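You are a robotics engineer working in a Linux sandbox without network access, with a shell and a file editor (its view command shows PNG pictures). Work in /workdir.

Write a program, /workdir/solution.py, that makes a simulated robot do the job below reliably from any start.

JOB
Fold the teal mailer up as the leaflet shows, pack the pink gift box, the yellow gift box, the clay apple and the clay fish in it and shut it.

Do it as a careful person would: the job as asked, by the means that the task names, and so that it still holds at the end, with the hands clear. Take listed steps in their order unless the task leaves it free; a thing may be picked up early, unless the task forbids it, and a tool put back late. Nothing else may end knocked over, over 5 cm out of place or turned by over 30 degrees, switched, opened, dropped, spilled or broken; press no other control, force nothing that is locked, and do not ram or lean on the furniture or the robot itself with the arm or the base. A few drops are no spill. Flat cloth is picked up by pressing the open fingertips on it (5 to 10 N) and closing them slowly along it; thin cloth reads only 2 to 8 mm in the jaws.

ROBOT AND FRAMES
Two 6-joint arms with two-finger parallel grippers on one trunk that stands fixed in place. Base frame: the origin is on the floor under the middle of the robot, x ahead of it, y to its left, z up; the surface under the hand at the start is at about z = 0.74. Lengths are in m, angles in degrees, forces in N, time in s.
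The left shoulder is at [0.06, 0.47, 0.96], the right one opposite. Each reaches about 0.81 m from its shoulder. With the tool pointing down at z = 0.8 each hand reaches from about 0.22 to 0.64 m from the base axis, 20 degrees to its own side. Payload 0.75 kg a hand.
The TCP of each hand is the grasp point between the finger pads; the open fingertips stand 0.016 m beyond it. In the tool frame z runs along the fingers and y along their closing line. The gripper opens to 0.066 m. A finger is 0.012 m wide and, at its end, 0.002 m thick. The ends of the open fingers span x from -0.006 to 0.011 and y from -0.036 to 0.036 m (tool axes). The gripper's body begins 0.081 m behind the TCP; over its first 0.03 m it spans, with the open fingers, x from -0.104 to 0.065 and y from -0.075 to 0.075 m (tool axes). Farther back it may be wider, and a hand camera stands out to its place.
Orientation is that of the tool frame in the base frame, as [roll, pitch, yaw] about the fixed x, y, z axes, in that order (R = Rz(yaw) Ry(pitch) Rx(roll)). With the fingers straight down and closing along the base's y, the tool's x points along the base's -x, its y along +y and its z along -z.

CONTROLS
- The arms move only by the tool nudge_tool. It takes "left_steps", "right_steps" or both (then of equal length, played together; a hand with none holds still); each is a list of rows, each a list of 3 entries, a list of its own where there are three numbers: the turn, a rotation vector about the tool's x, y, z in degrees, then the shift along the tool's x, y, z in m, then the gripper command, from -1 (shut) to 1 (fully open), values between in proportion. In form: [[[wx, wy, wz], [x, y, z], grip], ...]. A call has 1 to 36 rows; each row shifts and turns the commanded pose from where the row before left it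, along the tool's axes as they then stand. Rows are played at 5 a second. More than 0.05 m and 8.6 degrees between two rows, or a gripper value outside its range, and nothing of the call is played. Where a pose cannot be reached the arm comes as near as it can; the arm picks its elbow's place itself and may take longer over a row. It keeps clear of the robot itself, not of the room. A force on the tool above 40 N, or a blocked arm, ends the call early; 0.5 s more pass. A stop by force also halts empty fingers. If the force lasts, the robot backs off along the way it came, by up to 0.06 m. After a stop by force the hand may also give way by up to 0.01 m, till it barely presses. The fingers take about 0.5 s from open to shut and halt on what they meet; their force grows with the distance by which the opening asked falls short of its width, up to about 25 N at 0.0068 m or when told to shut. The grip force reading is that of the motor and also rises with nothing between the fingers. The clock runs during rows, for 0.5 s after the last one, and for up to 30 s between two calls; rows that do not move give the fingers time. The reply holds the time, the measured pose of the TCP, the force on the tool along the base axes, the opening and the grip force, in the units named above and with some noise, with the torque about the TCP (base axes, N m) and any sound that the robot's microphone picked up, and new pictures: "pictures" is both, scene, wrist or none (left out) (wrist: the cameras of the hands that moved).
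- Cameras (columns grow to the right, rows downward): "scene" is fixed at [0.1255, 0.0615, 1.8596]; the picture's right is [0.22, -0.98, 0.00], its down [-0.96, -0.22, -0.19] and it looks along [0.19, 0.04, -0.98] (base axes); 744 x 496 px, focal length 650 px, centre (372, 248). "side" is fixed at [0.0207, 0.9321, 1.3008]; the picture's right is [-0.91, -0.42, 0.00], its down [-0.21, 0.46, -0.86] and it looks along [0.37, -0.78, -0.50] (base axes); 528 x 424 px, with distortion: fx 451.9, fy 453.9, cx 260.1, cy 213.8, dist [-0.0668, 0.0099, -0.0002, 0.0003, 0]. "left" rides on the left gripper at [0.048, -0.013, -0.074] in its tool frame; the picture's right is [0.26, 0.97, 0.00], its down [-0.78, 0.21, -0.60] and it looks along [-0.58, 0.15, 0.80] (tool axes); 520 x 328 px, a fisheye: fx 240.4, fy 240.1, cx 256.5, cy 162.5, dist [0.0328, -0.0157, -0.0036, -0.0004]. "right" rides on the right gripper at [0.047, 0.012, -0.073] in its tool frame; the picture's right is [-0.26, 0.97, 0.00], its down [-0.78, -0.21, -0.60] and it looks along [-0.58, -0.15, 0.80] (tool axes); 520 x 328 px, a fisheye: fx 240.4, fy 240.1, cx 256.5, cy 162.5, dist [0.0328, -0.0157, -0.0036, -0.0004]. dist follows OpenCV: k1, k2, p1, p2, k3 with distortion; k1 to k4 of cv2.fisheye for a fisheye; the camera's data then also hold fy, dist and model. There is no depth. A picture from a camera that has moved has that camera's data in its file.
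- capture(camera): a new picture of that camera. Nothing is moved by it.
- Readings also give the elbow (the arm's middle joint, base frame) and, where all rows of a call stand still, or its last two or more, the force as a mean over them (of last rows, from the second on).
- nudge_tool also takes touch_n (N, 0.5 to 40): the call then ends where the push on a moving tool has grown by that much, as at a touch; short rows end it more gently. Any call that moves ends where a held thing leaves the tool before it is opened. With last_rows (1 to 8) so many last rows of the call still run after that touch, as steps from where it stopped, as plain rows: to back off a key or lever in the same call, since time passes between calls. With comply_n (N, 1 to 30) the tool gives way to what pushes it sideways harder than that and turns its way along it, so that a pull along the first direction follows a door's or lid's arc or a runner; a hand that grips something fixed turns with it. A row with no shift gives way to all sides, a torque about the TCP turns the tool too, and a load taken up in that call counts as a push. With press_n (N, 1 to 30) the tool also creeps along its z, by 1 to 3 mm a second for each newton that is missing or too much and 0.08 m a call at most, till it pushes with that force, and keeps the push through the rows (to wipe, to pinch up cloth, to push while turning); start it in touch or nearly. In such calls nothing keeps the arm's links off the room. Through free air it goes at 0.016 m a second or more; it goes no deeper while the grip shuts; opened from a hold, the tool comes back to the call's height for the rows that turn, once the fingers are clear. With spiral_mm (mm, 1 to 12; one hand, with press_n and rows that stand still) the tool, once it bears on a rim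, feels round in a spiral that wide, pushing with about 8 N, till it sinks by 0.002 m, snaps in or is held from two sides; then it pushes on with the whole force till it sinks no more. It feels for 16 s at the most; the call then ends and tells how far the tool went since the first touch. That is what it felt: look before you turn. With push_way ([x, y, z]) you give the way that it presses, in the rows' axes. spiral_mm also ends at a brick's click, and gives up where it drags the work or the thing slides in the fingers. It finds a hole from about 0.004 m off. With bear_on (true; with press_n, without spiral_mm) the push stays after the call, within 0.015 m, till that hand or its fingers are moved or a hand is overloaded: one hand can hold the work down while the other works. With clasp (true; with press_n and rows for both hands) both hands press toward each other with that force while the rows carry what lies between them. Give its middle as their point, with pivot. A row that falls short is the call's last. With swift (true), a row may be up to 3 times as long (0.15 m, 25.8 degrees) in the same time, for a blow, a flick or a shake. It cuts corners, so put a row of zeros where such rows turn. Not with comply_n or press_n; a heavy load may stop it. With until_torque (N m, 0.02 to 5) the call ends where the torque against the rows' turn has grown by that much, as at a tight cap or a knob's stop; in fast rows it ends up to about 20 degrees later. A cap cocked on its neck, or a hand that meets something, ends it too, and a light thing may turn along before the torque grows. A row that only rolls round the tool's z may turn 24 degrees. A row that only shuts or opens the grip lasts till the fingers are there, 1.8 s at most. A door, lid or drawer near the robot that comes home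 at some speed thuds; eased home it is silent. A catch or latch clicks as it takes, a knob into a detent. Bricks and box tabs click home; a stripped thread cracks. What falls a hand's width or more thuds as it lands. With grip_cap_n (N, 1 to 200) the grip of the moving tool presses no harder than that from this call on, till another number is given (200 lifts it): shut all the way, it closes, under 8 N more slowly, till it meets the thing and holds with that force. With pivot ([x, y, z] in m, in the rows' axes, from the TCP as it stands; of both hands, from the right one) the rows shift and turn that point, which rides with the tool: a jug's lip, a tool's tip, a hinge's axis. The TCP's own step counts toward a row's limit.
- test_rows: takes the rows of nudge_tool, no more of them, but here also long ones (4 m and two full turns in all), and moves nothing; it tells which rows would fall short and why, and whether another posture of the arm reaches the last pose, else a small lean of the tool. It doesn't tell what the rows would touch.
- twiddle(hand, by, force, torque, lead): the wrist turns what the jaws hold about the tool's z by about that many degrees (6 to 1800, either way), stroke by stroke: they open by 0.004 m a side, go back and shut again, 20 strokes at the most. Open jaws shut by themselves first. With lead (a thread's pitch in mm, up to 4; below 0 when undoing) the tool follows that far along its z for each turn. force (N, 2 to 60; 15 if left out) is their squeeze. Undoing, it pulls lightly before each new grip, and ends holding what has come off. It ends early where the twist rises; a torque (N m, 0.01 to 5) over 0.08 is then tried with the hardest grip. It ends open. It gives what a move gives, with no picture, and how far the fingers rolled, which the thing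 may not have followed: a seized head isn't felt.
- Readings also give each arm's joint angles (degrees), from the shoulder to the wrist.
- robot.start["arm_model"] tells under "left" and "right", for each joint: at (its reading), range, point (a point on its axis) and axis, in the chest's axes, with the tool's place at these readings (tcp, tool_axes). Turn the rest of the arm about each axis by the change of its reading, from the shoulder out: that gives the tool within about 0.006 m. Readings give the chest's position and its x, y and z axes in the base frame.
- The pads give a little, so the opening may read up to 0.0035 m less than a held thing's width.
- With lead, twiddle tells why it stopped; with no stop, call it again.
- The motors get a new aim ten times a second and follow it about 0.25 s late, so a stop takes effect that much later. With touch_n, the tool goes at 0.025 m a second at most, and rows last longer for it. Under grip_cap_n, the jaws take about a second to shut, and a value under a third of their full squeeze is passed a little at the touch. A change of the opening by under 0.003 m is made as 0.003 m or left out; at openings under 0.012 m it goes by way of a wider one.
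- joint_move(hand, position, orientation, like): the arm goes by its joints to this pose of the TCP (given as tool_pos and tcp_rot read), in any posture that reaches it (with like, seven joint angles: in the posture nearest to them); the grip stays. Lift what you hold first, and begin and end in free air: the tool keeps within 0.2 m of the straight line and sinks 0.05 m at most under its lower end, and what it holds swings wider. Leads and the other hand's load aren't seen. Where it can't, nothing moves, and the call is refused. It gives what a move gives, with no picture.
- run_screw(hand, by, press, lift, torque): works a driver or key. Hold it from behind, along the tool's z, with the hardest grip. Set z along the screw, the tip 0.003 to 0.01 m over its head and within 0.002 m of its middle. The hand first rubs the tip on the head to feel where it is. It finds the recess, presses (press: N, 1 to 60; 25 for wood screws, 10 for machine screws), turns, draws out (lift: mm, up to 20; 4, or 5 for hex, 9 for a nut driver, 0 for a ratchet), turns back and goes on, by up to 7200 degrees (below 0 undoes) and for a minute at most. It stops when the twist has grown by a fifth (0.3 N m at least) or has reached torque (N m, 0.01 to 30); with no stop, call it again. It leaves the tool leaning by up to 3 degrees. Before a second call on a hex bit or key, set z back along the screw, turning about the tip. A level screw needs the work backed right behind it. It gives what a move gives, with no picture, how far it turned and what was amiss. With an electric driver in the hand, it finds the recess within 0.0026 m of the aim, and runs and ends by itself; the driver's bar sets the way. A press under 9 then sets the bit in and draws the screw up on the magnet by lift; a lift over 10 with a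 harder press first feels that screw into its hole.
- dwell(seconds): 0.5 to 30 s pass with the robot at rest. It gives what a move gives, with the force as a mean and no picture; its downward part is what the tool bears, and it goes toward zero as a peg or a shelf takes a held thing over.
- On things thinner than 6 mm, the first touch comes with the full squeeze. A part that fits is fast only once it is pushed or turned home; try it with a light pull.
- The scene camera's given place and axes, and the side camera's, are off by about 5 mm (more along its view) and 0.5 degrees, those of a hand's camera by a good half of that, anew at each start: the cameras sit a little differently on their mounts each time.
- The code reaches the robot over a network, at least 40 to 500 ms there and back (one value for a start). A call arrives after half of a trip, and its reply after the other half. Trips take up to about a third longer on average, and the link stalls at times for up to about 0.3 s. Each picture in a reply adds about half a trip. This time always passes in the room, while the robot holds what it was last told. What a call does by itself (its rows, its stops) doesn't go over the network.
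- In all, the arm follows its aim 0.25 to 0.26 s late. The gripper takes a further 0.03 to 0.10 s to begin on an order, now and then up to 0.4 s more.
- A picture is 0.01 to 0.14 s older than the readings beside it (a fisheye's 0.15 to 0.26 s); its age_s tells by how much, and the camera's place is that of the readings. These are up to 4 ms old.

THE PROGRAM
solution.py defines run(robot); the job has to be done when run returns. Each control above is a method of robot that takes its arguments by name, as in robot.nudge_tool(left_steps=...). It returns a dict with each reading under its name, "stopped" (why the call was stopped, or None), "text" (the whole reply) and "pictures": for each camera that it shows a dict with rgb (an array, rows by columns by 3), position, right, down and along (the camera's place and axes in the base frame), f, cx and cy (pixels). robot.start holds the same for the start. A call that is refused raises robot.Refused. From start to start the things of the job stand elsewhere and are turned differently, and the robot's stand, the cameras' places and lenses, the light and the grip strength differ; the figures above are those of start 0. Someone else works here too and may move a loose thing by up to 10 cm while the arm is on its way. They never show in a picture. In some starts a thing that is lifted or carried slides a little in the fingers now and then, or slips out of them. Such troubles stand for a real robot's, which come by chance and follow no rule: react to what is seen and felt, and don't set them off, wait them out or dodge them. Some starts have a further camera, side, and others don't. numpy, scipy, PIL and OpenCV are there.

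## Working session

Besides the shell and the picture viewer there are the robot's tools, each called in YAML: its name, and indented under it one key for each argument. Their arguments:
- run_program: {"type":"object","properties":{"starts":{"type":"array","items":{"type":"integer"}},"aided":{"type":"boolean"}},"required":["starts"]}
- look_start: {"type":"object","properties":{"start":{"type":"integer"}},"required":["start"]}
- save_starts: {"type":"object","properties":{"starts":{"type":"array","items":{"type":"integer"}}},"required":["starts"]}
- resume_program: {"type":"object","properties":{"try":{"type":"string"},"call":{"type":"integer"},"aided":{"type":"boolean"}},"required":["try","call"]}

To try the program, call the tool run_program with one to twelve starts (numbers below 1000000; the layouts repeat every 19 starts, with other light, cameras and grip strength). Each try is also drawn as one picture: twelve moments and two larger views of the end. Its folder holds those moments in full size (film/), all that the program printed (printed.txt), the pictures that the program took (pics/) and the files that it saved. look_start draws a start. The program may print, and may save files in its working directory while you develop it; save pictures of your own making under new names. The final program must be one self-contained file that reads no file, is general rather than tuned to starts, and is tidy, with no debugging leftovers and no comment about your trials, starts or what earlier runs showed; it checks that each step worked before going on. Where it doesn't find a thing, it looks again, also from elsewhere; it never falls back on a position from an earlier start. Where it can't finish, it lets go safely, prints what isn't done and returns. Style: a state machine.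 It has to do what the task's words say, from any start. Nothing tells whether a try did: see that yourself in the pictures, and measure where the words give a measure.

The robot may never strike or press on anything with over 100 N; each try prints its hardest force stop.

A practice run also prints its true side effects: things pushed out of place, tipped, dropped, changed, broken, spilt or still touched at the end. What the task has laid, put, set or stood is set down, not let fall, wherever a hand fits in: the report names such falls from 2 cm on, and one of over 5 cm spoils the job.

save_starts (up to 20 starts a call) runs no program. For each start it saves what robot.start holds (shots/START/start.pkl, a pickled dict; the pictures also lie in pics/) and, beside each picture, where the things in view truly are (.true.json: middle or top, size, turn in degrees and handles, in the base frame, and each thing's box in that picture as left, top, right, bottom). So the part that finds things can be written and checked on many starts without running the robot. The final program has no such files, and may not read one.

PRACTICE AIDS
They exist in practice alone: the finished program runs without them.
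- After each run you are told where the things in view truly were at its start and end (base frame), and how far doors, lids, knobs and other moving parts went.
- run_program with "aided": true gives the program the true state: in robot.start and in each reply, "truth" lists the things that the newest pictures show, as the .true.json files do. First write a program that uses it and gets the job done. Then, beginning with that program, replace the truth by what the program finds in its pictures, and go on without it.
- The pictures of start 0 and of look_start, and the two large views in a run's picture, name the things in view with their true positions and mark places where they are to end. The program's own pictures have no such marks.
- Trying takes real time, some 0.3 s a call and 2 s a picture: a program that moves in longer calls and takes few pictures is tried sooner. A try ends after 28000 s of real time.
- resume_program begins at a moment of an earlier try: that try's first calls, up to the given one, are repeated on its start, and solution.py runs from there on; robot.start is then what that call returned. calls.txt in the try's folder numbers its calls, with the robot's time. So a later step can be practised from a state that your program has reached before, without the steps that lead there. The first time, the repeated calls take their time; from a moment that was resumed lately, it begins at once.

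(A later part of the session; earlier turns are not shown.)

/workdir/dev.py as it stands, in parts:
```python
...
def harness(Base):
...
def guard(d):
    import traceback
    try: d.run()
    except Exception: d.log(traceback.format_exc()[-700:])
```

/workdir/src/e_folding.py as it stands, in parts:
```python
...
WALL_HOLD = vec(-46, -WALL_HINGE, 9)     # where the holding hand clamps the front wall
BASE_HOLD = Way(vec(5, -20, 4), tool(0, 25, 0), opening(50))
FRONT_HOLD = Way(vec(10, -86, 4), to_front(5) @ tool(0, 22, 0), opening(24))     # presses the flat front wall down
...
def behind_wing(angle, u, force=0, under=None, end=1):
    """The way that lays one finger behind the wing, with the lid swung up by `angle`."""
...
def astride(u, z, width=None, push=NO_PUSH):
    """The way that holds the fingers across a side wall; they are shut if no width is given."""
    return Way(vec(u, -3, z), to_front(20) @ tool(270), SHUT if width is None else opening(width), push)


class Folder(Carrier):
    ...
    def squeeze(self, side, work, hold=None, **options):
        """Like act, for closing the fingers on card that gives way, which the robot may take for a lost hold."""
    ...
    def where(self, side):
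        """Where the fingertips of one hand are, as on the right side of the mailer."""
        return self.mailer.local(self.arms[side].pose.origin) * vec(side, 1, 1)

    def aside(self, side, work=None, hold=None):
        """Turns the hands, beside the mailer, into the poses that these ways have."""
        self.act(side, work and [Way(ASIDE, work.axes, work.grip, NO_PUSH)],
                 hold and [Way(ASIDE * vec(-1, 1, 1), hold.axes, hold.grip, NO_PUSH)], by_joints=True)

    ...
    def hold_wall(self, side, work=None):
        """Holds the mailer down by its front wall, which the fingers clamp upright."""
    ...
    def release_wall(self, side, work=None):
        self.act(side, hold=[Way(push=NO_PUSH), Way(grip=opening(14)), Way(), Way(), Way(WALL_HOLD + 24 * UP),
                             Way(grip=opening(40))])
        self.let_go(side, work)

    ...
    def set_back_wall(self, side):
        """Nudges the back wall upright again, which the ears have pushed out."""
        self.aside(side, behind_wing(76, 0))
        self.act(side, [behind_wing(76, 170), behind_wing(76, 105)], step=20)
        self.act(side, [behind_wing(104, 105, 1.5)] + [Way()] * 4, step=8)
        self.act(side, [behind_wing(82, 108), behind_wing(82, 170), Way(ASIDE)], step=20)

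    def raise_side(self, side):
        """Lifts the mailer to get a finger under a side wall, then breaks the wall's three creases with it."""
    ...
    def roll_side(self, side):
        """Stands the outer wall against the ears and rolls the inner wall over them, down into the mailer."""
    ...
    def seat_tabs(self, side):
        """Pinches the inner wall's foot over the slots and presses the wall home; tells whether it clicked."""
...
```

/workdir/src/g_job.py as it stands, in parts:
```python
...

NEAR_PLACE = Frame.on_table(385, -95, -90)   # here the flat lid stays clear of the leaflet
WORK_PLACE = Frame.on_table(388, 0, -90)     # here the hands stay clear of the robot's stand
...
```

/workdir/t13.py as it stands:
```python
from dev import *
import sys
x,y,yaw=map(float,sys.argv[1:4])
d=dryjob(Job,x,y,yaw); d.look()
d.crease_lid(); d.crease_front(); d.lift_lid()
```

```bash
cd /workdir && sed -i 's/BASE_HOLD = Way(vec(5, -20, 4), tool(0, 25, 0)/BASE_HOLD = Way(vec(5, -20, 4), tool(0, 36, 0)/' src/e_folding.py && sed -i 's/NEAR_PLACE = Frame.on_table(385, -95, -90) /NEAR_PLACE = Frame.on_table(383, -92, -90) /' src/g_job.py; for p in "393 -112 -84" "373 -72 -96"  "373 -112 -96"; do echo "# $p"; python3 t13.py $p 2>&1| grep -aE "L.joint|hand|Trouble|Error|[LR].rail|d405|fish|body|forearm" | cut -c1-160 | head -5; done; cat > solution.py <<'EOF'
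import sys; sys.path.insert(0,'/workdir')
from dev import *
def run(robot):
    d=harness(Job)(robot)
    guard(d)
EOF
./bk; grep -a -B6 -A12 RECOVER runs/069_start13/log.txt | cut -c1-200
```

```text
# 393 -112 -84
# 373 -72 -96
# 373 -112 -96
next run 71
26 ===== ('park', 'yellow gift box') t=44
27 hover:85 R[650,-230,126] e[0,-1,1] F[-8,-4,-2] w66  
28 hover:86 R[650,-230,70] e[0,-1,0] F[-7,-4,1] w66  
30 pick:101 R[651,-227,13] e[0,1,-1] F[-9,-4,1] w66  
31 pick:104 R[652,-227,5] e[1,1,1] F[11,6,2] w66  
32 pick:105 R[651,-226,5] e[1,1,1] F[3,2,0] w0  
RECOVER the yellow gift box is not in the fingers
33 recover:66 R[650,-225,5] e[-1,1,0] F[-7,-4,0] w20 L[310,478,241] e[0,-1,0] F[3,-1,1] w66  
34 recover:71 R[621,-217,120] e[-2,0,-5] F[-5,-3,-2] w20  
35 recover:72 R[239,-30,182] e[-1,0,2] F[2,-1,1] w64 L[-239,-31,181] e[1,-1,1] F[-1,-3,-2] w66  
38 LOOK recover:72 344 -133 -65.8 F=2 mis0.00 
      TRUE M[339, -133, 741] y-66 t0  t=73
38 ===== ('find_things',) t=73
39 seek:134 R[478,308,240] e[-2,-2,0] F[1,-1,0] w64 L[-480,308,241] e[0,-2,1] F[1,0,2] w66  
40 ===== ('park', 'yellow gift box') t=78
41 hover:85 R[666,-317,126] e[-2,2,1] F[-14,-4,-2] w64  
42 hover:86 R[667,-317,68] e[-1,2,-2] F[10,3,0] w64  
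44 pick:101 R[667,-315,12] e[-2,2,-2] F[4,0,0] w64  
45 pick:104 R[669,-315,5] e[0,2,1] F[-3,-2,1] w64  
```

run_program:
  starts: [13,10,9]
  aided: true

```text
start 13: the program ran to its end; ended at 895 s after 332 calls; force stops 1, the hardest at 40 N; side effects: none; picture: runs/071_start13/film.png
truly, at the start (base frame, m): teal mailer middle [0.339, -0.133, 0.741], turned -66.0 degrees; pink gift box middle [0.314, -0.388, 0.749], turned 128.0 degrees; teal mailer inside top [0.343, -0.131, 0.743], turned -66.0 degrees; yellow gift box middle [0.644, -0.231, 0.749], turned -106.0 degrees; clay apple middle [0.549, 0.138, 0.749], turned 109.0 degrees; clay fish middle [0.344, 0.101, 0.75], turned 175.0 degrees; teal mailer left back ear middle [0.371, 0.009, 0.741], turned to 0.0 degrees (shut 90.0, open 0.0); teal mailer left wall top middle [0.276, 0.009, 0.741], turned to 0.0 degrees (shut 90.0, open 0.0); teal mailer left inner wall middle [0.262, 0.039, 0.741], turned to 0.0 degrees (shut 90.0, open 0.0); teal mailer left outer wall middle [0.289, -0.021, 0.741], turned to -0.0 degrees (shut 90.0, open 0.0); teal mailer left lid wing middle [0.458, 0.034, 0.741], turned to 0.0 degrees (shut 90.0, open 0.0); teal mailer back wall middle [0.42, -0.097, 0.741], turned to -0.0 degrees (shut 90.0, open 0.0); teal mailer right inner wall middle [0.416, -0.305, 0.741], turned to 0.0 degrees (shut 90.0, open 0.0); teal mailer left front ear middle [0.212, -0.063, 0.741], turned to -0.0 degrees (shut 90.0, open 0.0); teal mailer right wall top middle [0.403, -0.275, 0.741], turned to 0.0 degrees (shut 90.0, open 0.0); teal mailer right outer wall middle [0.389, -0.245, 0.741], turned to -0.0 degrees (shut 90.0, open 0.0)
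truly, at the end (base frame, m): teal mailer middle [0.414, -0.022, 0.741], turned -86.0 degrees; pink gift box middle [0.314, -0.388, 0.749], turned 128.0 degrees; teal mailer inside top [0.418, -0.021, 0.743], turned -86.0 degrees; yellow gift box middle [0.383, -0.458, 0.749], turned 180.0 degrees; clay apple middle [0.321, 0.403, 0.749], turned -165.0 degrees; clay fish middle [0.455, 0.403, 0.75], turned -151.0 degrees; teal mailer right lid wing middle [0.486, -0.121, 0.859], turned to 6.8 degrees (shut 90.0, open 0.0); teal mailer left wall top middle [0.405, 0.108, 0.791], turned to 40.4 degrees (shut 90.0, open 0.0); teal mailer right inner wall middle [0.426, -0.209, 0.742], turned to -0.0 degrees (shut 90.0, open 0.0); teal mailer left lid wing middle [0.475, 0.086, 0.858], turned to -0.6 degrees (shut 90.0, open 0.0); teal mailer right front ear middle [0.378, -0.116, 0.776], turned to 86.1 degrees (shut 90.0, open 0.0); teal mailer left inner wall middle [0.407, 0.08, 0.804], turned to 68.3 degrees (shut 90.0, open 0.0); teal mailer right wall top middle [0.424, -0.177, 0.742], turned to 0.1 degrees (shut 90.0, open 0.0); teal mailer right outer wall middle [0.422, -0.144, 0.742], turned to 0.1 degrees (shut 90.0, open 0.0); teal mailer left outer wall middle [0.406, 0.09, 0.765], turned to 51.8 degrees (shut 90.0, open 0.0); teal mailer right back ear middle [0.457, -0.11, 0.773], turned to 87.8 degrees (shut 90.0, open 0.0)
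truly, parts that move: teal mailer left back ear turns from 90 (shut) to 0 (open) degrees: 0 at the start, -7.4 to 147.1 on the way, 86.8 at the end; teal mailer left wall top turns from 90 (shut) to 0 (open) degrees: 0 at the start, 0 to 72.4 on the way, 40.4 at the end; teal mailer left inner wall turns from 90 (shut) to 0 (open) degrees: 0 at the start, 0 to 115.3 on the way, 68.3 at the end; teal mailer left outer wall turns from 90 (shut) to 0 (open) degrees: -0 at the start, -0 to 91.3 on the way, 51.8 at the end; teal mailer left lid wing turns from 90 (shut) to 0 (open) degrees: 0 at the start, -1.4 to 5.7 on the way, -0.6 at the end; teal mailer back wall turns from 90 (shut) to 0 (open) degrees: -0 at the start, -0.4 to 92.3 on the way, 81.8 at the end; teal mailer right inner wall turns from 90 (shut) to 0 (open) degrees: 0 at the start, 0 to 0 on the way, -0 at the end; teal mailer left front ear turns from 90 (shut) to 0 (open) degrees: -0 at the start, -0 to 145.4 on the way, 85.6 at the end
interrupted: stopped in row 5 (left hand): the force on the tool passed its limit at 40 N (the readings are from after the stop); the commanded pose is now the measured one

start 10: the program ran to its end; ended at 835 s after 318 calls; force stops 2, the hardest at 45 N; side effects: none; picture: runs/071_start10/film.png
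truly, at the start (base frame, m): teal mailer middle [0.314, -0.118, 0.741], turned -111.0 degrees; pink gift box middle [0.31, -0.484, 0.749], turned -121.0 degrees; teal mailer inside top [0.318, -0.119, 0.743], turned -111.0 degrees; yellow gift box middle [0.462, -0.36, 0.749], turned -48.0 degrees; clay apple middle [0.441, 0.187, 0.749], turned 59.0 degrees; clay fish middle [0.343, 0.286, 0.75], turned 96.0 degrees; teal mailer left front ear middle [0.275, 0.022, 0.741], turned to -0.0 degrees (shut 90.0, open 0.0); teal mailer right back ear middle [0.353, -0.258, 0.741], turned to 0.0 degrees (shut 90.0, open 0.0); teal mailer right lid wing middle [0.441, -0.278, 0.741], turned to 0.0 degrees (shut 90.0, open 0.0); teal mailer left wall top middle [0.371, 0.028, 0.741], turned to 0.0 degrees (shut 90.0, open 0.0); teal mailer left outer wall middle [0.359, -0.003, 0.741], turned to -0.0 degrees (shut 90.0, open 0.0); teal mailer left inner wall middle [0.382, 0.058, 0.741], turned to 0.0 degrees (shut 90.0, open 0.0); teal mailer right wall top middle [0.257, -0.263, 0.741], turned to 0.0 degrees (shut 90.0, open 0.0); teal mailer right outer wall middle [0.269, -0.232, 0.741], turned to -0.0 degrees (shut 90.0, open 0.0); teal mailer right inner wall middle [0.246, -0.293, 0.741], turned to 0.0 degrees (shut 90.0, open 0.0); teal mailer lid middle [0.477, -0.181, 0.741], turned to -0.0 degrees (shut 90.0, open 0.0)
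truly, at the end (base frame, m): teal mailer middle [0.399, -0.018, 0.741], turned -87.0 degrees; pink gift box middle [0.31, -0.484, 0.749], turned -121.0 degrees; teal mailer inside top [0.403, -0.018, 0.743], turned -87.0 degrees; yellow gift box middle [0.39, -0.41, 0.749], turned -30.0 degrees; clay apple middle [0.322, 0.456, 0.749], turned 126.0 degrees; clay fish middle [0.394, 0.407, 0.75], turned 92.0 degrees; teal mailer left inner wall middle [0.393, 0.103, 0.804], turned to 49.8 degrees (shut 90.0, open 0.0); teal mailer left wall top middle [0.392, 0.123, 0.78], turned to 47.0 degrees (shut 90.0, open 0.0); teal mailer left lid wing middle [0.47, 0.089, 0.857], turned to 0.8 degrees (shut 90.0, open 0.0); teal mailer right lid wing middle [0.477, -0.118, 0.858], turned to 8.4 degrees (shut 90.0, open 0.0); teal mailer right inner wall middle [0.408, -0.206, 0.742], turned to 0.0 degrees (shut 90.0, open 0.0); teal mailer right wall top middle [0.406, -0.174, 0.742], turned to 0.1 degrees (shut 90.0, open 0.0); teal mailer right front ear middle [0.363, -0.112, 0.775], turned to 85.1 degrees (shut 90.0, open 0.0); teal mailer left outer wall middle [0.393, 0.099, 0.759], turned to 36.3 degrees (shut 90.0, open 0.0); teal mailer left front ear middle [0.354, 0.072, 0.775], turned to 84.2 degrees (shut 90.0, open 0.0); teal mailer right outer wall middle [0.405, -0.141, 0.742], turned to 0.3 degrees (shut 90.0, open 0.0)
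truly, parts that move: teal mailer left front ear turns from 90 (shut) to 0 (open) degrees: -0 at the start, -9.6 to 142 on the way, 84.2 at the end; teal mailer right back ear turns from 90 (shut) to 0 (open) degrees: 0 at the start, -1.1 to 150.3 on the way, 88.8 at the end; teal mailer right lid wing turns from 90 (shut) to 0 (open) degrees: 0 at the start, 0 to 14.2 on the way, 8.4 at the end; teal mailer left wall top turns from 90 (shut) to 0 (open) degrees: 0 at the start, 0 to 79.3 on the way, 47 at the end; teal mailer left outer wall turns from 90 (shut) to 0 (open) degrees: -0 at the start, -0 to 91.1 on the way, 36.3 at the end; teal mailer left inner wall turns from 90 (shut) to 0 (open) degrees: 0 at the start, 0 to 117.6 on the way, 49.8 at the end; teal mailer right wall top turns from 90 (shut) to 0 (open) degrees: 0 at the start, 0 to 0.2 on the way, 0.1 at the end; teal mailer right outer wall turns from 90 (shut) to 0 (open) degrees: -0 at the start, -0 to 1.3 on the way, 0.3 at the end
interrupted: stopped in row 10 (left hand): the force on the tool passed its limit at 40 N (the readings are from after the stop); the commanded pose is now the measured one
interrupted: stopped in row 7 (left hand): the force on the tool passed its limit at 45 N (the readings are from after the stop); the commanded pose is now the measured one

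start 9: the program ran to its end; ended at 904 s after 329 calls; force stops 2, the hardest at 45 N; side effects: none; picture: runs/071_start9/film.png
truly, at the start (base frame, m): teal mailer middle [0.38, -0.007, 0.741], turned 170.0 degrees; pink gift box middle [0.381, -0.416, 0.749], turned -94.0 degrees; teal mailer inside top [0.38, -0.011, 0.743], turned 170.0 degrees; yellow gift box middle [0.562, -0.183, 0.749], turned -11.0 degrees; clay apple middle [0.405, 0.289, 0.749], turned -147.0 degrees; clay fish middle [0.532, 0.198, 0.75], turned -173.0 degrees; teal mailer right front ear middle [0.281, 0.098, 0.741], turned to -0.0 degrees (shut 90.0, open 0.0); teal mailer lid middle [0.35, -0.18, 0.741], turned to -0.0 degrees (shut 90.0, open 0.0); teal mailer front wall middle [0.395, 0.079, 0.741], turned to 0.0 degrees (shut 90.0, open 0.0); teal mailer left lid wing middle [0.452, -0.199, 0.741], turned to 0.0 degrees (shut 90.0, open 0.0); teal mailer back wall middle [0.365, -0.095, 0.741], turned to -0.0 degrees (shut 90.0, open 0.0); teal mailer tuck flap middle [0.336, -0.262, 0.741], turned to -0.0 degrees (shut 90.0, open 0.0); teal mailer right outer wall middle [0.259, 0.013, 0.741], turned to -0.0 degrees (shut 90.0, open 0.0); teal mailer left back ear middle [0.48, -0.113, 0.741], turned to 0.0 degrees (shut 90.0, open 0.0); teal mailer right lid wing middle [0.248, -0.164, 0.741], turned to 0.0 degrees (shut 90.0, open 0.0); teal mailer right wall top middle [0.227, 0.019, 0.741], turned to -0.0 degrees (shut 90.0, open 0.0)
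truly, at the end (base frame, m): teal mailer middle [0.398, -0.013, 0.741], turned -84.0 degrees; pink gift box middle [0.381, -0.416, 0.749], turned -94.0 degrees; teal mailer inside top [0.402, -0.013, 0.743], turned -84.0 degrees; yellow gift box middle [0.457, -0.461, 0.749], turned -90.0 degrees; clay apple middle [0.326, 0.401, 0.749], turned -105.0 degrees; clay fish middle [0.466, 0.401, 0.75], turned -151.0 degrees; teal mailer left lid wing middle [0.462, 0.098, 0.857], turned to 1.4 degrees (shut 90.0, open 0.0); teal mailer left wall top middle [0.383, 0.119, 0.789], turned to 37.1 degrees (shut 90.0, open 0.0); teal mailer left inner wall middle [0.386, 0.093, 0.805], turned to 68.5 degrees (shut 90.0, open 0.0); teal mailer right inner wall middle [0.419, -0.2, 0.742], turned to -0.0 degrees (shut 90.0, open 0.0); teal mailer right lid wing middle [0.482, -0.108, 0.857], turned to 7.9 degrees (shut 90.0, open 0.0); teal mailer right wall top middle [0.415, -0.168, 0.742], turned to 0.1 degrees (shut 90.0, open 0.0); teal mailer right front ear middle [0.368, -0.11, 0.775], turned to 84.9 degrees (shut 90.0, open 0.0); teal mailer left outer wall middle [0.385, 0.099, 0.764], turned to 48.0 degrees (shut 90.0, open 0.0); teal mailer left front ear middle [0.347, 0.074, 0.775], turned to 85.0 degrees (shut 90.0, open 0.0); teal mailer right outer wall middle [0.411, -0.136, 0.742], turned to 0.3 degrees (shut 90.0, open 0.0)
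truly, parts that move: teal mailer right front ear turns from 90 (shut) to 0 (open) degrees: -0 at the start, -0.1 to 143.5 on the way, 84.9 at the end; teal mailer lid turns from 90 (shut) to 0 (open) degrees: -0 at the start, -0 to 28.5 on the way, 10.8 at the end; teal mailer front wall turns from 90 (shut) to 0 (open) degrees: 0 at the start, -0.1 to 130.6 on the way, 75.6 at the end; teal mailer left lid wing turns from 90 (shut) to 0 (open) degrees: 0 at the start, 0 to 6 on the way, 1.4 at the end; teal mailer back wall turns from 90 (shut) to 0 (open) degrees: -0 at the start, -0.3 to 92.3 on the way, 78.3 at the end; teal mailer tuck flap turns from 90 (shut) to 0 (open) degrees: -0 at the start, -0 to 0.1 on the way, 0 at the end; teal mailer right outer wall turns from 90 (shut) to 0 (open) degrees: -0 at the start, -0 to 1.2 on the way, 0.3 at the end; teal mailer left back ear turns from 90 (shut) to 0 (open) degrees: 0 at the start, -7.2 to 148.7 on the way, 88.2 at the end
interrupted: stopped in row 7 (left hand): the force on the tool passed its limit at 44 N (the readings are from after the stop); the commanded pose is now the measured one
interrupted: stopped in row 6 (left hand): the force on the tool passed its limit at 45 N (the readings are from after the stop); the commanded pose is now the measured one
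```

```bash
cd /workdir
for s in 13 10 9; do ./st 071_start$s 100 150 | tail -34; done
```

```text
106 == lift_lid t=242
123 SEE 381 -100 -88.1 K=27 F=14 L=9 rw=4 mis0.01 
   T M[375 -102] y-88 rw=7 t=282
123 == slide_blank  t=282
132 SEE 396 1 -87.5 K=25 F=14 lw=-2 L=8 rw=6 T=-2 mis0.04 
   T M[391 0] y-88  t=307
132 == raise_front t=307
150 SEE 397 1 -87.2 K=24 F=75 lw=-2 L=9 rw=6 mis0.09 
   T M[392 0] y-87 rw=7 t=355
150 == raise_back t=355
167 SEE 397 1 -87.3 K=83 F=74 L=12 rw=7 mis0.00 
   T M[392 0] y-87 lbe=-1 rbe=-1 rw=7 t=407
167 == fold_ears 1 t=407
190 SEE 399 2 -87.9 K=78 F=76 L=11 rbe=93 rfe=85 rw=7 mis0.00 
   T M[394 1] y-88 lbe=-1 rbe=88 rfe=86 rw=7 t=482
190 == fold_ears -1 t=482
213 SEE 403 1 -86.5 K=77 F=76 lbe=92 lfe=89 L=11 rbe=93 rfe=85 rw=7 mis0.00 
   T M[398 0] y-87 lbe=87 lfe=86 rbe=88 rfe=86 rw=7 t=562
213 == fold_side -1 t=562
258 SEE 408 -3 -86.9 K=82 F=76 lbe=92 lfe=89 li=33 lo=49 lt=74 L=11 rbe=93 rfe=85 rw=7 mis0.00 
   T M[404 -4] y-87 lbe=87 lfe=86 li=66 lo=50 lt=40 lw=1 rbe=88 rfe=86 rw=7 t=684
258 == fold_side -1 t=684
299 SEE 413 -5 -86.3 K=80 F=76 lbe=92 lfe=89 li=23 lo=50 lt=83 L=10 rbe=93 rfe=85 rw=7 mis0.00 
   T M[409 -6] y-86 lbe=87 lfe=86 li=68 lo=50 lt=40 lw=-1 rbe=88 rfe=86 rw=7 t=792
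299 == fold_side -1 t=792
323 roll_side:246 L[-75757] e[000] F[424] w44 [stopped in row 5 left hand: the force on the tool passed its limit at 40 N the readings are from after 
RECOVER stopped in row 5 left hand: the force on the tool passed its limit at 40 N the readings are from after the stop; the commanded pose is now the
332 SEE 418 -20 -85.9 K=81 F=76 lbe=92 lfe=89 li=23 lo=50 lt=83 L=9 rbe=93 rfe=85 rw=7 mis0.00 
   T M[414 -22] y-86 li=68 lo=52 lt=40 rbe=88 rfe=86 rw=7 t=895
332 == fold_side -1 t=895
  File "/workdir/dev.py" line 194 in guard
  File "/workdir/src/g_job.py" line 85 in run
    raise Troublef"{state[0]} did not work"
dev.Trouble: fold_side did not work
   T M[386 -90] y-93 rw=8 t=282
129 == slide_blank  t=282
138 SEE 396 -1 -88.2 K=24 F=13 lw=-2 L=8 rw=7 T=-2 mis0.03 
   T M[396 -1] y-88  t=307
138 == raise_front t=307
156 SEE 398 -2 -87.7 K=24 F=85 lfe=-2 L=9 rfe=-2 rw=8 mis0.08 
   T M[398 -2] y-88 lfe=-1 rfe=-1 rw=8 t=355
156 == raise_back t=355
173 SEE 397 -2 -87.8 K=82 F=84 lfe=-2 L=13 rfe=-2 rw=8 mis0.00 
   T M[398 -2] y-88 lbe=-1 lfe=-1 rbe=-1 rfe=-1 rw=9 t=407
173 == fold_ears 1 t=407
196 SEE 399 -2 -88.2 K=77 F=85 lfe=-2 L=11 rbe=93 rfe=92 rw=9 mis0.01 
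   T M[400 -2] y-88 lbe=-1 lfe=-1 rbe=89 rfe=85 rw=8 t=482
196 == fold_ears -1 t=482
219 SEE 401 -2 -87.6 K=77 F=85 lbe=95 lfe=87 L=10 rbe=93 rfe=92 rw=8 mis0.01 
   T M[401 -2] y-88 lbe=91 lfe=84 rbe=89 rfe=85 rw=8 t=557
219 == fold_side -1 t=557
264 SEE 404 -5 -87.6 K=81 F=85 lbe=95 lfe=87 li=56 lo=33 lt=50 L=11 rbe=93 rfe=92 rw=8 mis0.01 
   T M[404 -5] y-88 lbe=88 lfe=82 li=68 lo=33 lt=37 lw=1 rbe=89 rfe=85 rw=8 t=681
264 == fold_side -1 t=681
287 roll_side:245 L[-851065] e[000] F[525] w30 [stopped in row 10 left hand: the force on the tool passed its limit at 40 N the readings are from afte
RECOVER stopped in row 10 left hand: the force on the tool passed its limit at 40 N the readings are from after the stop; the commanded pose is now th
296 SEE 407 -18 -88.2 K=82 F=85 lbe=95 lfe=87 li=56 lo=33 lt=50 L=11 rbe=93 rfe=92 rw=8 mis0.01 
   T M[408 -18] y-89 li=49 lo=38 lt=47 rbe=89 rfe=85 rw=8 t=777
296 == fold_side -1 t=777
309 raise_side:223 L[-200823] e[000] F[20-1] w64 [stopped in row 7 left hand: the force on the tool passed its limit at 45 N the readings are from aft
RECOVER stopped in row 7 left hand: the force on the tool passed its limit at 45 N the readings are from after the stop; the commanded pose is now the
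318 SEE 398 -18 -86.9 K=77 F=79 lbe=95 lfe=87 li=56 lo=33 lt=50 L=10 rbe=93 rfe=92 rw=8 mis0.01 
   T M[399 -18] y-87 lfe=84 li=50 lo=36 lt=47 lw=1 rfe=85 rw=8 t=835
318 == fold_side -1 t=835
  File "/workdir/dev.py" line 194 in guard
  File "/workdir/src/g_job.py" line 85 in run
    raise Troublef"{state[0]} did not work"
dev.Trouble: fold_side did not work
150 == slide_blank  t=362
159 SEE 394 -3 -87.4 K=25 F=15 L=9 rw=7 mis0.00 
   T M[398 -9] y-87  t=390
159 == raise_front t=390
177 SEE 395 -2 -86.0 K=24 F=80 L=9 rw=8 mis0.00 
   T M[399 -8] y-86 rw=8 t=440
177 == raise_back t=440
194 SEE 395 -2 -86.1 K=83 F=77 L=11 rw=8 mis0.00 
   T M[398 -8] y-86 lbe=-1 rbe=-1 rw=8 t=496
194 == fold_ears 1 t=496
217 SEE 396 -1 -87.0 K=78 F=80 L=11 rbe=94 rfe=85 rw=7 mis0.00 
   T M[400 -7] y-87 lbe=-1 rbe=90 rfe=85 rw=8 t=576
217 == fold_ears -1 t=576
240 SEE 400 -1 -86.4 K=78 F=80 lbe=89 lfe=85 L=10 rbe=94 rfe=85 rw=7 mis0.01 
   T M[403 -7] y-86 lbe=88 lfe=85 rbe=90 rfe=85 rw=8 t=655
240 == fold_side -1 t=655
266 seat_tabs:252 L[-80-213] e[000] F[310] w20 [stopped in row 4 left hand: the held thing left the tool; the commanded pose is now the measured one] 
289 SEE 404 -4 -86.4 K=83 F=80 lbe=89 lfe=85 li=39 lo=49 lt=67 L=11 rbe=94 rfe=85 rw=7 T=-2 mis0.00 
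   T M[407 -10] y-86 lbe=88 lfe=85 li=69 lo=48 lt=37 lw=1 rbe=90 rfe=85 rw=8 t=791
289 == fold_side -1 t=791
298 raise_side:223 L[-203624] e[000] F[130] w66 [stopped in row 7 left hand: the force on the tool passed its limit at 44 N the readings are from afte
RECOVER stopped in row 7 left hand: the force on the tool passed its limit at 44 N the readings are from after the stop; the commanded pose is now the
307 SEE 399 -5 -84.9 K=77 F=79 lbe=89 lfe=85 li=39 lo=49 lt=67 L=11 rbe=94 rfe=85 rw=7 T=-2 mis0.00 
   T M[403 -11] y-85 lfe=85 li=68 lo=48 lt=37 lw=1 rfe=85 rw=8 t=836
307 == fold_side -1 t=836
320 raise_side:223 L[-204524] e[000] F[24-1] w66 [stopped in row 6 left hand: the force on the tool passed its limit at 45 N the readings are from aft
RECOVER stopped in row 6 left hand: the force on the tool passed its limit at 45 N the readings are from after the stop; the commanded pose is now the
329 SEE 394 -8 -83.5 K=76 F=79 lbe=89 lfe=85 li=39 lo=49 lt=67 L=11 rbe=94 rfe=85 rw=7 T=-2 mis0.00 
   T M[398 -13] y-84 lfe=85 li=68 lo=48 lt=37 lw=1 rfe=85 rw=8 t=903
329 == fold_side -1 t=903
  File "/workdir/dev.py" line 194 in guard
  File "/workdir/src/g_job.py" line 85 in run
    raise Troublef"{state[0]} did not work"
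dev.Trouble: fold_side did not work
```

```bash
cd /workdir && cat > solution.py <<'EOF'
import sys; sys.path.insert(0,'/workdir')
from dev import *
def run(robot):
    d=harness(Job)(robot,('071_start10',219))
    s=-1
    d.hold_wall(s); d.snap='scene side'
    d.set_back_wall(s); d.raise_side(s); d.roll_side(s); d.seat_tabs(s)
EOF
sed -n '/^219 =/,/^264/p' runs/071_start10/log.txt | cut -c1-140 | sed -n 8,45p
```

```text
226 set_back_w:207 L[-239,-18,130] e[1,2,0] F[0,-1,-2] w66  
227 set_back_w:208 L[-99,62,131] e[1,1,0] F[0,2,0] w66  
228 set_back_w:209 L[-107,0,125] e[2,3,3] F[2,3,0] w66  
229 set_back_w:210 L[-238,-18,132] e[2,2,2] F[1,0,-2] w66  
230 raise_side:221 L[-240,-18,132] e[0,2,2] F[1,-1,-1] w66  
231 raise_side:222 L[-213,-1,35] e[2,2,1] F[-1,0,-1] w66 R[44,-55,43] e[-2,4,0] F[-6,5,-2] w2  
232 raise_side:223 L[-174,4,26] e[-5,7,-1] F[-4,0,-1] w66  
233 raise_side:224 R[47,-54,10] e[1,5,1] F[4,-2,0] w2  
234 raise_side:225 R[47,-54,9] e[1,5,0] F[2,-2,21] w2  
235 raise_side:226 L[-80,-2,113] e[3,1,1] F[1,3,-1] w66  
236 raise_side:228 L[-53,0,92] e[0,3,-1] F[-2,-1,6] w65  
237 raise_side:229 L[-45,0,77] e[-1,3,12] F[-5,-8,18] w65  
238 raise_side:231 L[-239,-17,132] e[1,3,2] F[1,4,-1] w66  
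239 roll_side:241 L[-239,-17,133] e[1,3,3] F[1,1,1] w45  
240 roll_side:242 L[-160,1,54] e[-1,2,1] F[-4,-3,-2] w45  
241 roll_side:243 L[-91,2,61] e[-3,4,0] F[-4,-2,2] w39  
242 roll_side:245 L[-85,4,43] e[0,6,4] F[2,0,2] w30  
243 roll_side:246 L[-76,0,13] e[4,3,3] F[3,2,-1] w34  
244 seat_tabs:252 L[-78,-1,11] e[5,2,1] F[6,3,-3] w24  
245 seat_tabs:252 L[-81,-1,12] e[4,2,1] F[3,1,-3] w20  
246 seat_tabs:252 L[-86,-1,12] e[4,2,0] F[3,0,1] w8  
247 seat_tabs:253 L[-86,-2,12] e[4,1,0] F[5,2,0] w8  
248 seat_tabs:255 L[-86,-3,4] e[0,0,-5] F[4,2,13] w9  
249 seat_tabs:256 L[-86,-1,9] e[0,2,-1] F[-1,-1,-1] w30  
250 seat_tabs:257 L[-84,-1,78] e[2,2,0] F[7,3,-2] w30  
251 seat_tabs:258 L[-83,-1,77] e[1,2,1] F[1,1,0] w0  
252 seat_tabs:259 L[-84,-1,62] e[0,2,-2] F[2,1,-1] w0  
253 seat_tabs:260 L[-96,-1,46] e[-12,2,-18] F[2,3,6] w0  
254 seat_tabs:261 L[-86,-1,86] e[0,2,1] F[0,-1,-2] w0  
255 fold_side:288 L[-237,-17,133] e[3,3,3] F[1,1,-1] w0  
256 release_wa:102 R[47,-56,31] e[1,3,-2] F[-2,4,-2] w40  
257 release_wa:104 R[238,-16,132] e[-2,4,2] F[-1,2,1] w40  
258 fold_side:296 R[232,86,150] e[-3,1,0] F[0,-1,0] w64 L[-235,87,149] e[0,2,-1] F[-1,-3,0] w64  
261 fold_side:296 R[239,-25,183] e[-1,5,3] F[-1,2,-1] w64 L[-240,-26,183] e[0,4,3] F[0,2,0] w64  
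264 LOOK fold_side:296 404 -5 -87.6 K=81 F=85 lbe=95 lfe=87 li=56 lo=33 lt=50 L=11 rbe=93 rfe=92 rw=8 mis0.01 
```

resume_program:
  try: "071_start10"
  call: 219
  aided: true

```text
start 10: the program ran to its end; ended at 668 s after 93 calls; force stops 0; side effects: mailer front is still touched; picture: runs/072_start10/film.png
truly, at the start (base frame, m): teal mailer middle [0.314, -0.118, 0.741], turned -111.0 degrees; pink gift box middle [0.31, -0.484, 0.749], turned -121.0 degrees; teal mailer inside top [0.318, -0.119, 0.743], turned -111.0 degrees; yellow gift box middle [0.462, -0.36, 0.749], turned -48.0 degrees; clay apple middle [0.441, 0.187, 0.749], turned 59.0 degrees; clay fish middle [0.343, 0.286, 0.75], turned 96.0 degrees; teal mailer left front ear middle [0.275, 0.022, 0.741], turned to -0.0 degrees (shut 90.0, open 0.0); teal mailer right back ear middle [0.353, -0.258, 0.741], turned to 0.0 degrees (shut 90.0, open 0.0); teal mailer right lid wing middle [0.441, -0.278, 0.741], turned to 0.0 degrees (shut 90.0, open 0.0); teal mailer left wall top middle [0.371, 0.028, 0.741], turned to 0.0 degrees (shut 90.0, open 0.0); teal mailer left outer wall middle [0.359, -0.003, 0.741], turned to -0.0 degrees (shut 90.0, open 0.0); teal mailer left inner wall middle [0.382, 0.058, 0.741], turned to 0.0 degrees (shut 90.0, open 0.0); teal mailer right wall top middle [0.257, -0.263, 0.741], turned to 0.0 degrees (shut 90.0, open 0.0); teal mailer right outer wall middle [0.269, -0.232, 0.741], turned to -0.0 degrees (shut 90.0, open 0.0); teal mailer right inner wall middle [0.246, -0.293, 0.741], turned to 0.0 degrees (shut 90.0, open 0.0); teal mailer lid middle [0.477, -0.181, 0.741], turned to -0.0 degrees (shut 90.0, open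 0.0)
truly, at the end (base frame, m): teal mailer middle [0.404, -0.004, 0.741], turned -88.0 degrees; pink gift box middle [0.31, -0.484, 0.749], turned -121.0 degrees; teal mailer inside top [0.408, -0.004, 0.743], turned -88.0 degrees; yellow gift box middle [0.39, -0.41, 0.749], turned -30.0 degrees; clay apple middle [0.322, 0.456, 0.749], turned 126.0 degrees; clay fish middle [0.394, 0.407, 0.75], turned 92.0 degrees; teal mailer right front ear middle [0.374, -0.097, 0.77], turned to 85.2 degrees (shut 90.0, open 0.0); teal mailer front wall middle [0.344, -0.006, 0.771], turned to 89.0 degrees (shut 90.0, open 0.0); teal mailer left inner wall middle [0.399, 0.127, 0.795], turned to 68.1 degrees (shut 90.0, open 0.0); teal mailer left front ear middle [0.367, 0.089, 0.77], turned to 81.5 degrees (shut 90.0, open 0.0); teal mailer left lid wing middle [0.466, 0.103, 0.858], turned to 1.4 degrees (shut 90.0, open 0.0); teal mailer left back ear middle [0.438, 0.088, 0.773], turned to 88.2 degrees (shut 90.0, open 0.0); teal mailer left wall top middle [0.398, 0.144, 0.771], turned to 36.9 degrees (shut 90.0, open 0.0); teal mailer left outer wall middle [0.399, 0.116, 0.755], turned to 26.0 degrees (shut 90.0, open 0.0); teal mailer right outer wall middle [0.409, -0.127, 0.742], turned to 0.2 degrees (shut 90.0, open 0.0); teal mailer right back ear middle [0.445, -0.093, 0.773], turned to 88.9 degrees (shut 90.0, open 0.0)
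truly, parts that move: teal mailer left front ear turns from 90 (shut) to 0 (open) degrees: -0 at the start, -9.6 to 142 on the way, 81.5 at the end; teal mailer right back ear turns from 90 (shut) to 0 (open) degrees: 0 at the start, -1.1 to 150.3 on the way, 88.9 at the end; teal mailer right lid wing turns from 90 (shut) to 0 (open) degrees: 0 at the start, 0 to 14.2 on the way, 8.5 at the end; teal mailer left wall top turns from 90 (shut) to 0 (open) degrees: 0 at the start, 0 to 70.4 on the way, 36.9 at the end; teal mailer left outer wall turns from 90 (shut) to 0 (open) degrees: -0 at the start, -0 to 90.9 on the way, 26 at the end; teal mailer left inner wall turns from 90 (shut) to 0 (open) degrees: 0 at the start, 0 to 116.9 on the way, 68.1 at the end; teal mailer right wall top turns from 90 (shut) to 0 (open) degrees: 0 at the start, 0 to 0.2 on the way, 0.1 at the end; teal mailer right outer wall turns from 90 (shut) to 0 (open) degrees: -0 at the start, -0 to 1.3 on the way, 0.2 at the end
```

```bash
cd /workdir && tail -26 runs/072_start10/log.txt | sed -E 's/ rbe=[0-9]+| rfe=[0-9]+| rw=[0-9]+| lw=[0-9]+| t0//g' | cut -c1-190; cd runs/072_start10/pics; ls *_side.png | wc -l; python3 - <<'EOF'
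import glob,cv2,numpy as np
fs=sorted(glob.glob('*_side.png'))[-25:]
sel=[fs[i] for i in (2,8,9,10,11,14,15,16,19,20,23,24)]
ims=[cv2.resize(cv2.imread(f)[130:290,110:330],None,fx=1.6,fy=1.6,interpolation=cv2.INTER_CUBIC) for f in sel]
cv2.imwrite('/workdir/view/side.png',np.vstack([np.hstack(ims[i:i+4]) for i in (0,4,8)]))
EOF
```

```text
235 set_back_w:210 L[-237,-18,133] e[3,2,3] F[0,0,0] w66 | M[402,-1,741] y-87 K=83 F=90 lfe=84  
238 raise_side:221 L[-239,-18,133] e[1,2,3] F[1,0,0] w66 | M[402,-1,741] y-87 K=83 F=90 lfe=84  
241 raise_side:222 L[-213,0,35] e[2,3,1] F[0,0,0] w66 R[46,-57,41] e[0,2,-2] F[-1,2,-2] w2 | M[399,-2,757] y-88 t15 K=78 F=75 lfe=84  
244 raise_side:223 L[-174,4,26] e[-5,7,0] F[-3,0,-1] w66 | M[402,-5,757] y-88 t15 F=75 lbe=91 lfe=84 lo=2  
247 raise_side:224 R[47,-54,10] e[1,5,1] F[-1,3,0] w2 | M[404,-3,742] y-88 F=90 lbe=91 lfe=84 li=3 lo=6 lt=3  
250 raise_side:225 R[47,-54,9] e[1,5,0] F[-2,2,20] w2 | M[404,-3,742] y-88 F=89 lbe=91 lfe=84 li=3 lo=7 lt=4  
253 raise_side:226 L[-80,-2,112] e[3,1,1] F[-1,0,-2] w66 | M[404,-3,742] y-88 F=89 lbe=91 lfe=89 li=4 lo=81 lt=5  
256 raise_side:228 L[-52,-1,91] e[1,2,-1] F[1,2,6] w65 | M[404,-3,741] y-88 F=89 lbe=99 lfe=90 li=16 lo=90 lt=70 L=10  
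259 raise_side:229 L[-45,0,74] e[-1,3,9] F[-3,-6,16] w65 | M[404,-3,741] y-88 F=89 lbe=96 lfe=104 li=57 lo=91 lt=68 L=10  
262 raise_side:231 L[-239,-18,133] e[1,2,3] F[1,0,-1] w66 | M[405,-4,741] y-89 K=79 F=89 lfe=86 li=28 lt=37  
265 roll_side:241 L[-239,-17,134] e[1,3,4] F[-1,0,-1] w45 | M[405,-4,741] y-89 K=79 F=89 lfe=86 li=28 lt=37  
268 roll_side:242 L[-159,2,54] e[0,3,1] F[-1,-2,-1] w45 | M[405,-4,741] y-89 F=89 lbe=91 lfe=86 li=28 lo=51 lt=37  
271 roll_side:243 L[-90,2,61] e[-3,3,-1] F[-5,-1,2] w39 | M[405,-4,741] y-89 F=89 lbe=94 lfe=90 li=37 lo=90 lt=59  
274 roll_side:245 L[-87,3,41] e[-2,6,2] F[4,0,4] w30 | M[405,-4,741] y-89 F=89 lbe=89 lfe=89 li=87 lo=88 lt=64  
277 roll_side:246 L[-76,1,13] e[4,4,3] F[1,0,-2] w37 | M[405,-4,742] y-88 K=81 F=89 lbe=89 lfe=89 li=90 lo=88 lt=62  
280 seat_tabs:252 L[-79,0,11] e[4,3,1] F[5,3,-2] w25 | M[405,-4,741] y-89 K=81 F=89 lbe=89 lfe=90 li=102 lo=89 lt=62  
283 seat_tabs:252 L[-83,0,11] e[2,3,0] F[1,1,-4] w18 | M[405,-4,742] y-88 K=82 F=89 lbe=89 lfe=90 li=108 lo=90 lt=62  
286 seat_tabs:252 L[-87,-1,11] e[3,2,-1] F[4,1,0] w8 | M[405,-4,742] y-88 K=82 F=90 lbe=90 lfe=90 li=117 lo=90 lt=63  
289 seat_tabs:253 L[-88,-2,11] e[2,1,-1] F[0,-1,0] w8 | M[404,-4,742] y-88 K=82 F=90 lbe=90 lfe=90 li=117 lo=90 lt=63  
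292 seat_tabs:255 L[-88,-3,4] e[0,0,-5] F[6,3,13] w9 | M[404,-4,741] y-88 K=82 F=90 lbe=90 lfe=90 li=116 lo=90 lt=64  
295 seat_tabs:256 L[-86,-2,9] e[2,1,-1] F[2,1,-3] w30 | M[404,-4,742] y-88 K=82 F=90 lbe=89 lfe=90 li=107 lo=89 lt=60  
298 seat_tabs:257 L[-86,0,78] e[1,3,0] F[4,3,0] w30 | M[404,-4,742] y-88 F=90 lbe=88 lfe=86 li=68 lo=52 lt=37  
301 seat_tabs:258 L[-85,0,77] e[1,3,1] F[3,0,-2] w0 | M[404,-4,742] y-88 F=90 lbe=88 lfe=85 li=68 lo=41 lt=37  
304 seat_tabs:259 L[-88,-1,61] e[-2,2,-3] F[-2,0,0] w0 | M[404,-4,742] y-88 F=90 lbe=88 lfe=84 li=76 lo=34 lt=38  
307 seat_tabs:260 L[-97,-2,46] e[-12,1,-18] F[1,3,6] w0 | M[404,-4,742] y-88 F=90 lbe=88 lfe=81 li=84 lo=18 lt=42  
310 seat_tabs:261 L[-88,1,85] e[0,4,0] F[1,1,-2] w0 | M[404,-4,741] y-88 F=89 lbe=88 lfe=82 li=68 lo=26 lt=37  
29
```

View /workdir/view/side.png

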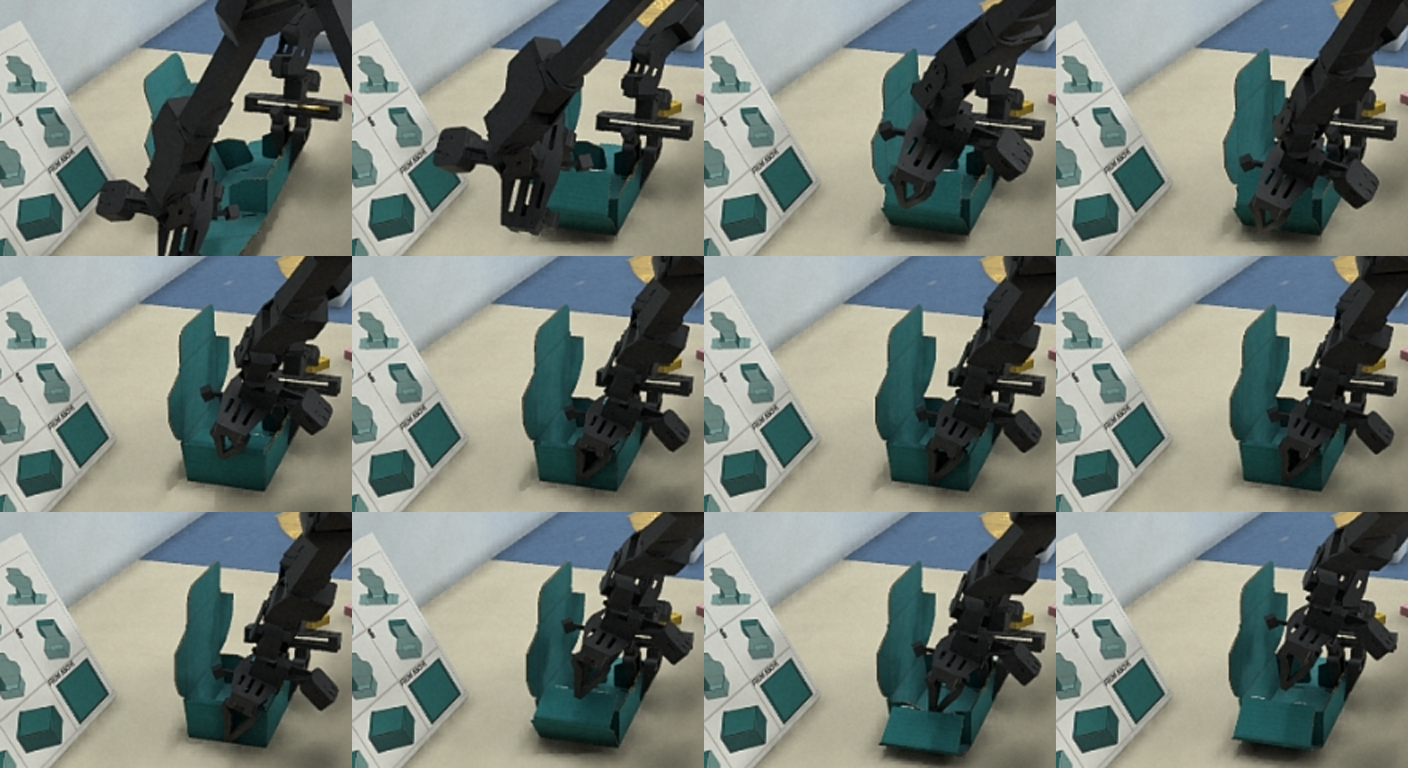

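```bash
cd /workdir && cat > solution.py <<'EOF'
import sys; sys.path.insert(0,'/workdir')
from dev import *
def run(robot):
    d=harness(Job)(robot,('072_start10',294))
    s=-1; d.snap='scene side'
    d.release_wall(s)
    d.aside(-s, behind_wing(76, 0))
    d.act(-s, [behind_wing(76, 170), behind_wing(76, 100)], step=20)
    for a in (92,100,108): d.act(-s, [behind_wing(a, 100, 1.5)] + [Way()] * 3, step=8)
    wall=d.where(s)[0]
    for i in range(2):
        d.squeeze(s,[astride(wall,14,12),Way(),Way()])
        d.squeeze(s,[astride(wall,14),Way(),Way(),Way()])
        d.squeeze(s,[Way(push=-10 * UP), astride(wall, 9, push=-20 * UP)] + [Way()] * 5)
EOF
```

```text
(no output)
```

resume_program:
  try: "072_start10"
  call: 294
  aided: true

```text
start 10: the program ran to its end; ended at 694 s after 40 calls; force stops 0; side effects: mailer is still touched; mailer right dust is still touched; mailer left side is still touched; mailer left inner is still touched; picture: runs/073_start10/film.png
truly, at the start (base frame, m): teal mailer middle [0.314, -0.118, 0.741], turned -111.0 degrees; pink gift box middle [0.31, -0.484, 0.749], turned -121.0 degrees; teal mailer inside top [0.318, -0.119, 0.743], turned -111.0 degrees; yellow gift box middle [0.462, -0.36, 0.749], turned -48.0 degrees; clay apple middle [0.441, 0.187, 0.749], turned 59.0 degrees; clay fish middle [0.343, 0.286, 0.75], turned 96.0 degrees; teal mailer left front ear middle [0.275, 0.022, 0.741], turned to -0.0 degrees (shut 90.0, open 0.0); teal mailer right back ear middle [0.353, -0.258, 0.741], turned to 0.0 degrees (shut 90.0, open 0.0); teal mailer right lid wing middle [0.441, -0.278, 0.741], turned to 0.0 degrees (shut 90.0, open 0.0); teal mailer left wall top middle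 [0.371, 0.028, 0.741], turned to 0.0 degrees (shut 90.0, open 0.0); teal mailer left outer wall middle [0.359, -0.003, 0.741], turned to -0.0 degrees (shut 90.0, open 0.0); teal mailer left inner wall middle [0.382, 0.058, 0.741], turned to 0.0 degrees (shut 90.0, open 0.0); teal mailer right wall top middle [0.257, -0.263, 0.741], turned to 0.0 degrees (shut 90.0, open 0.0); teal mailer right outer wall middle [0.269, -0.232, 0.741], turned to -0.0 degrees (shut 90.0, open 0.0); teal mailer right inner wall middle [0.246, -0.293, 0.741], turned to 0.0 degrees (shut 90.0, open 0.0); teal mailer lid middle [0.477, -0.181, 0.741], turned to -0.0 degrees (shut 90.0, open 0.0)
truly, at the end (base frame, m): teal mailer middle [0.39, -0.002, 0.741], turned -96.0 degrees; pink gift box middle [0.31, -0.484, 0.749], turned -121.0 degrees; teal mailer inside top [0.394, -0.002, 0.743], turned -96.0 degrees; yellow gift box middle [0.39, -0.41, 0.749], turned -30.0 degrees; clay apple middle [0.322, 0.456, 0.749], turned 126.0 degrees; clay fish middle [0.394, 0.407, 0.75], turned 92.0 degrees; teal mailer left outer wall middle [0.399, 0.091, 0.771], turned to 90.3 degrees (shut 90.0, open 0.0); teal mailer left inner wall middle [0.399, 0.085, 0.774], turned to 116.4 degrees (shut 90.0, open 0.0); teal mailer left front ear middle [0.364, 0.091, 0.772], turned to 89.8 degrees (shut 90.0, open 0.0); teal mailer right lid wing middle [0.422, -0.109, 0.857], turned to 8.6 degrees (shut 90.0, open 0.0); teal mailer left wall top middle [0.399, 0.087, 0.802], turned to 63.4 degrees (shut 90.0, open 0.0); teal mailer left back ear middle [0.432, 0.084, 0.769], turned to 89.8 degrees (shut 90.0, open 0.0); teal mailer front wall middle [0.329, 0.004, 0.771], turned to 84.5 degrees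 (shut 90.0, open 0.0); teal mailer right back ear middle [0.414, -0.095, 0.77], turned to 88.7 degrees (shut 90.0, open 0.0); teal mailer back wall middle [0.449, -0.008, 0.771], turned to 90.4 degrees (shut 90.0, open 0.0); teal mailer right front ear middle [0.346, -0.09, 0.772], turned to 85.0 degrees (shut 90.0, open 0.0)
truly, parts that move: teal mailer left front ear turns from 90 (shut) to 0 (open) degrees: -0 at the start, -0 to 104.4 on the way, 89.8 at the end; teal mailer right back ear turns from 90 (shut) to 0 (open) degrees: 0 at the start, 0 to 89 on the way, 88.7 at the end; teal mailer right lid wing turns from 90 (shut) to 0 (open) degrees: 0 at the start, 0 to 10.6 on the way, 8.6 at the end; teal mailer left wall top turns from 90 (shut) to 0 (open) degrees: 0 at the start, 0 to 70.4 on the way, 63.4 at the end; teal mailer left outer wall turns from 90 (shut) to 0 (open) degrees: -0 at the start, -0 to 90.9 on the way, 90.3 at the end; teal mailer left inner wall turns from 90 (shut) to 0 (open) degrees: 0 at the start, 0 to 116.9 on the way, 116.4 at the end; teal mailer right wall top turns from 90 (shut) to 0 (open) degrees: 0 at the start, 0 to 0.1 on the way, 0.1 at the end; teal mailer right outer wall turns from 90 (shut) to 0 (open) degrees: -0 at the start, -0 to 0.3 on the way, 0.2 at the end
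```

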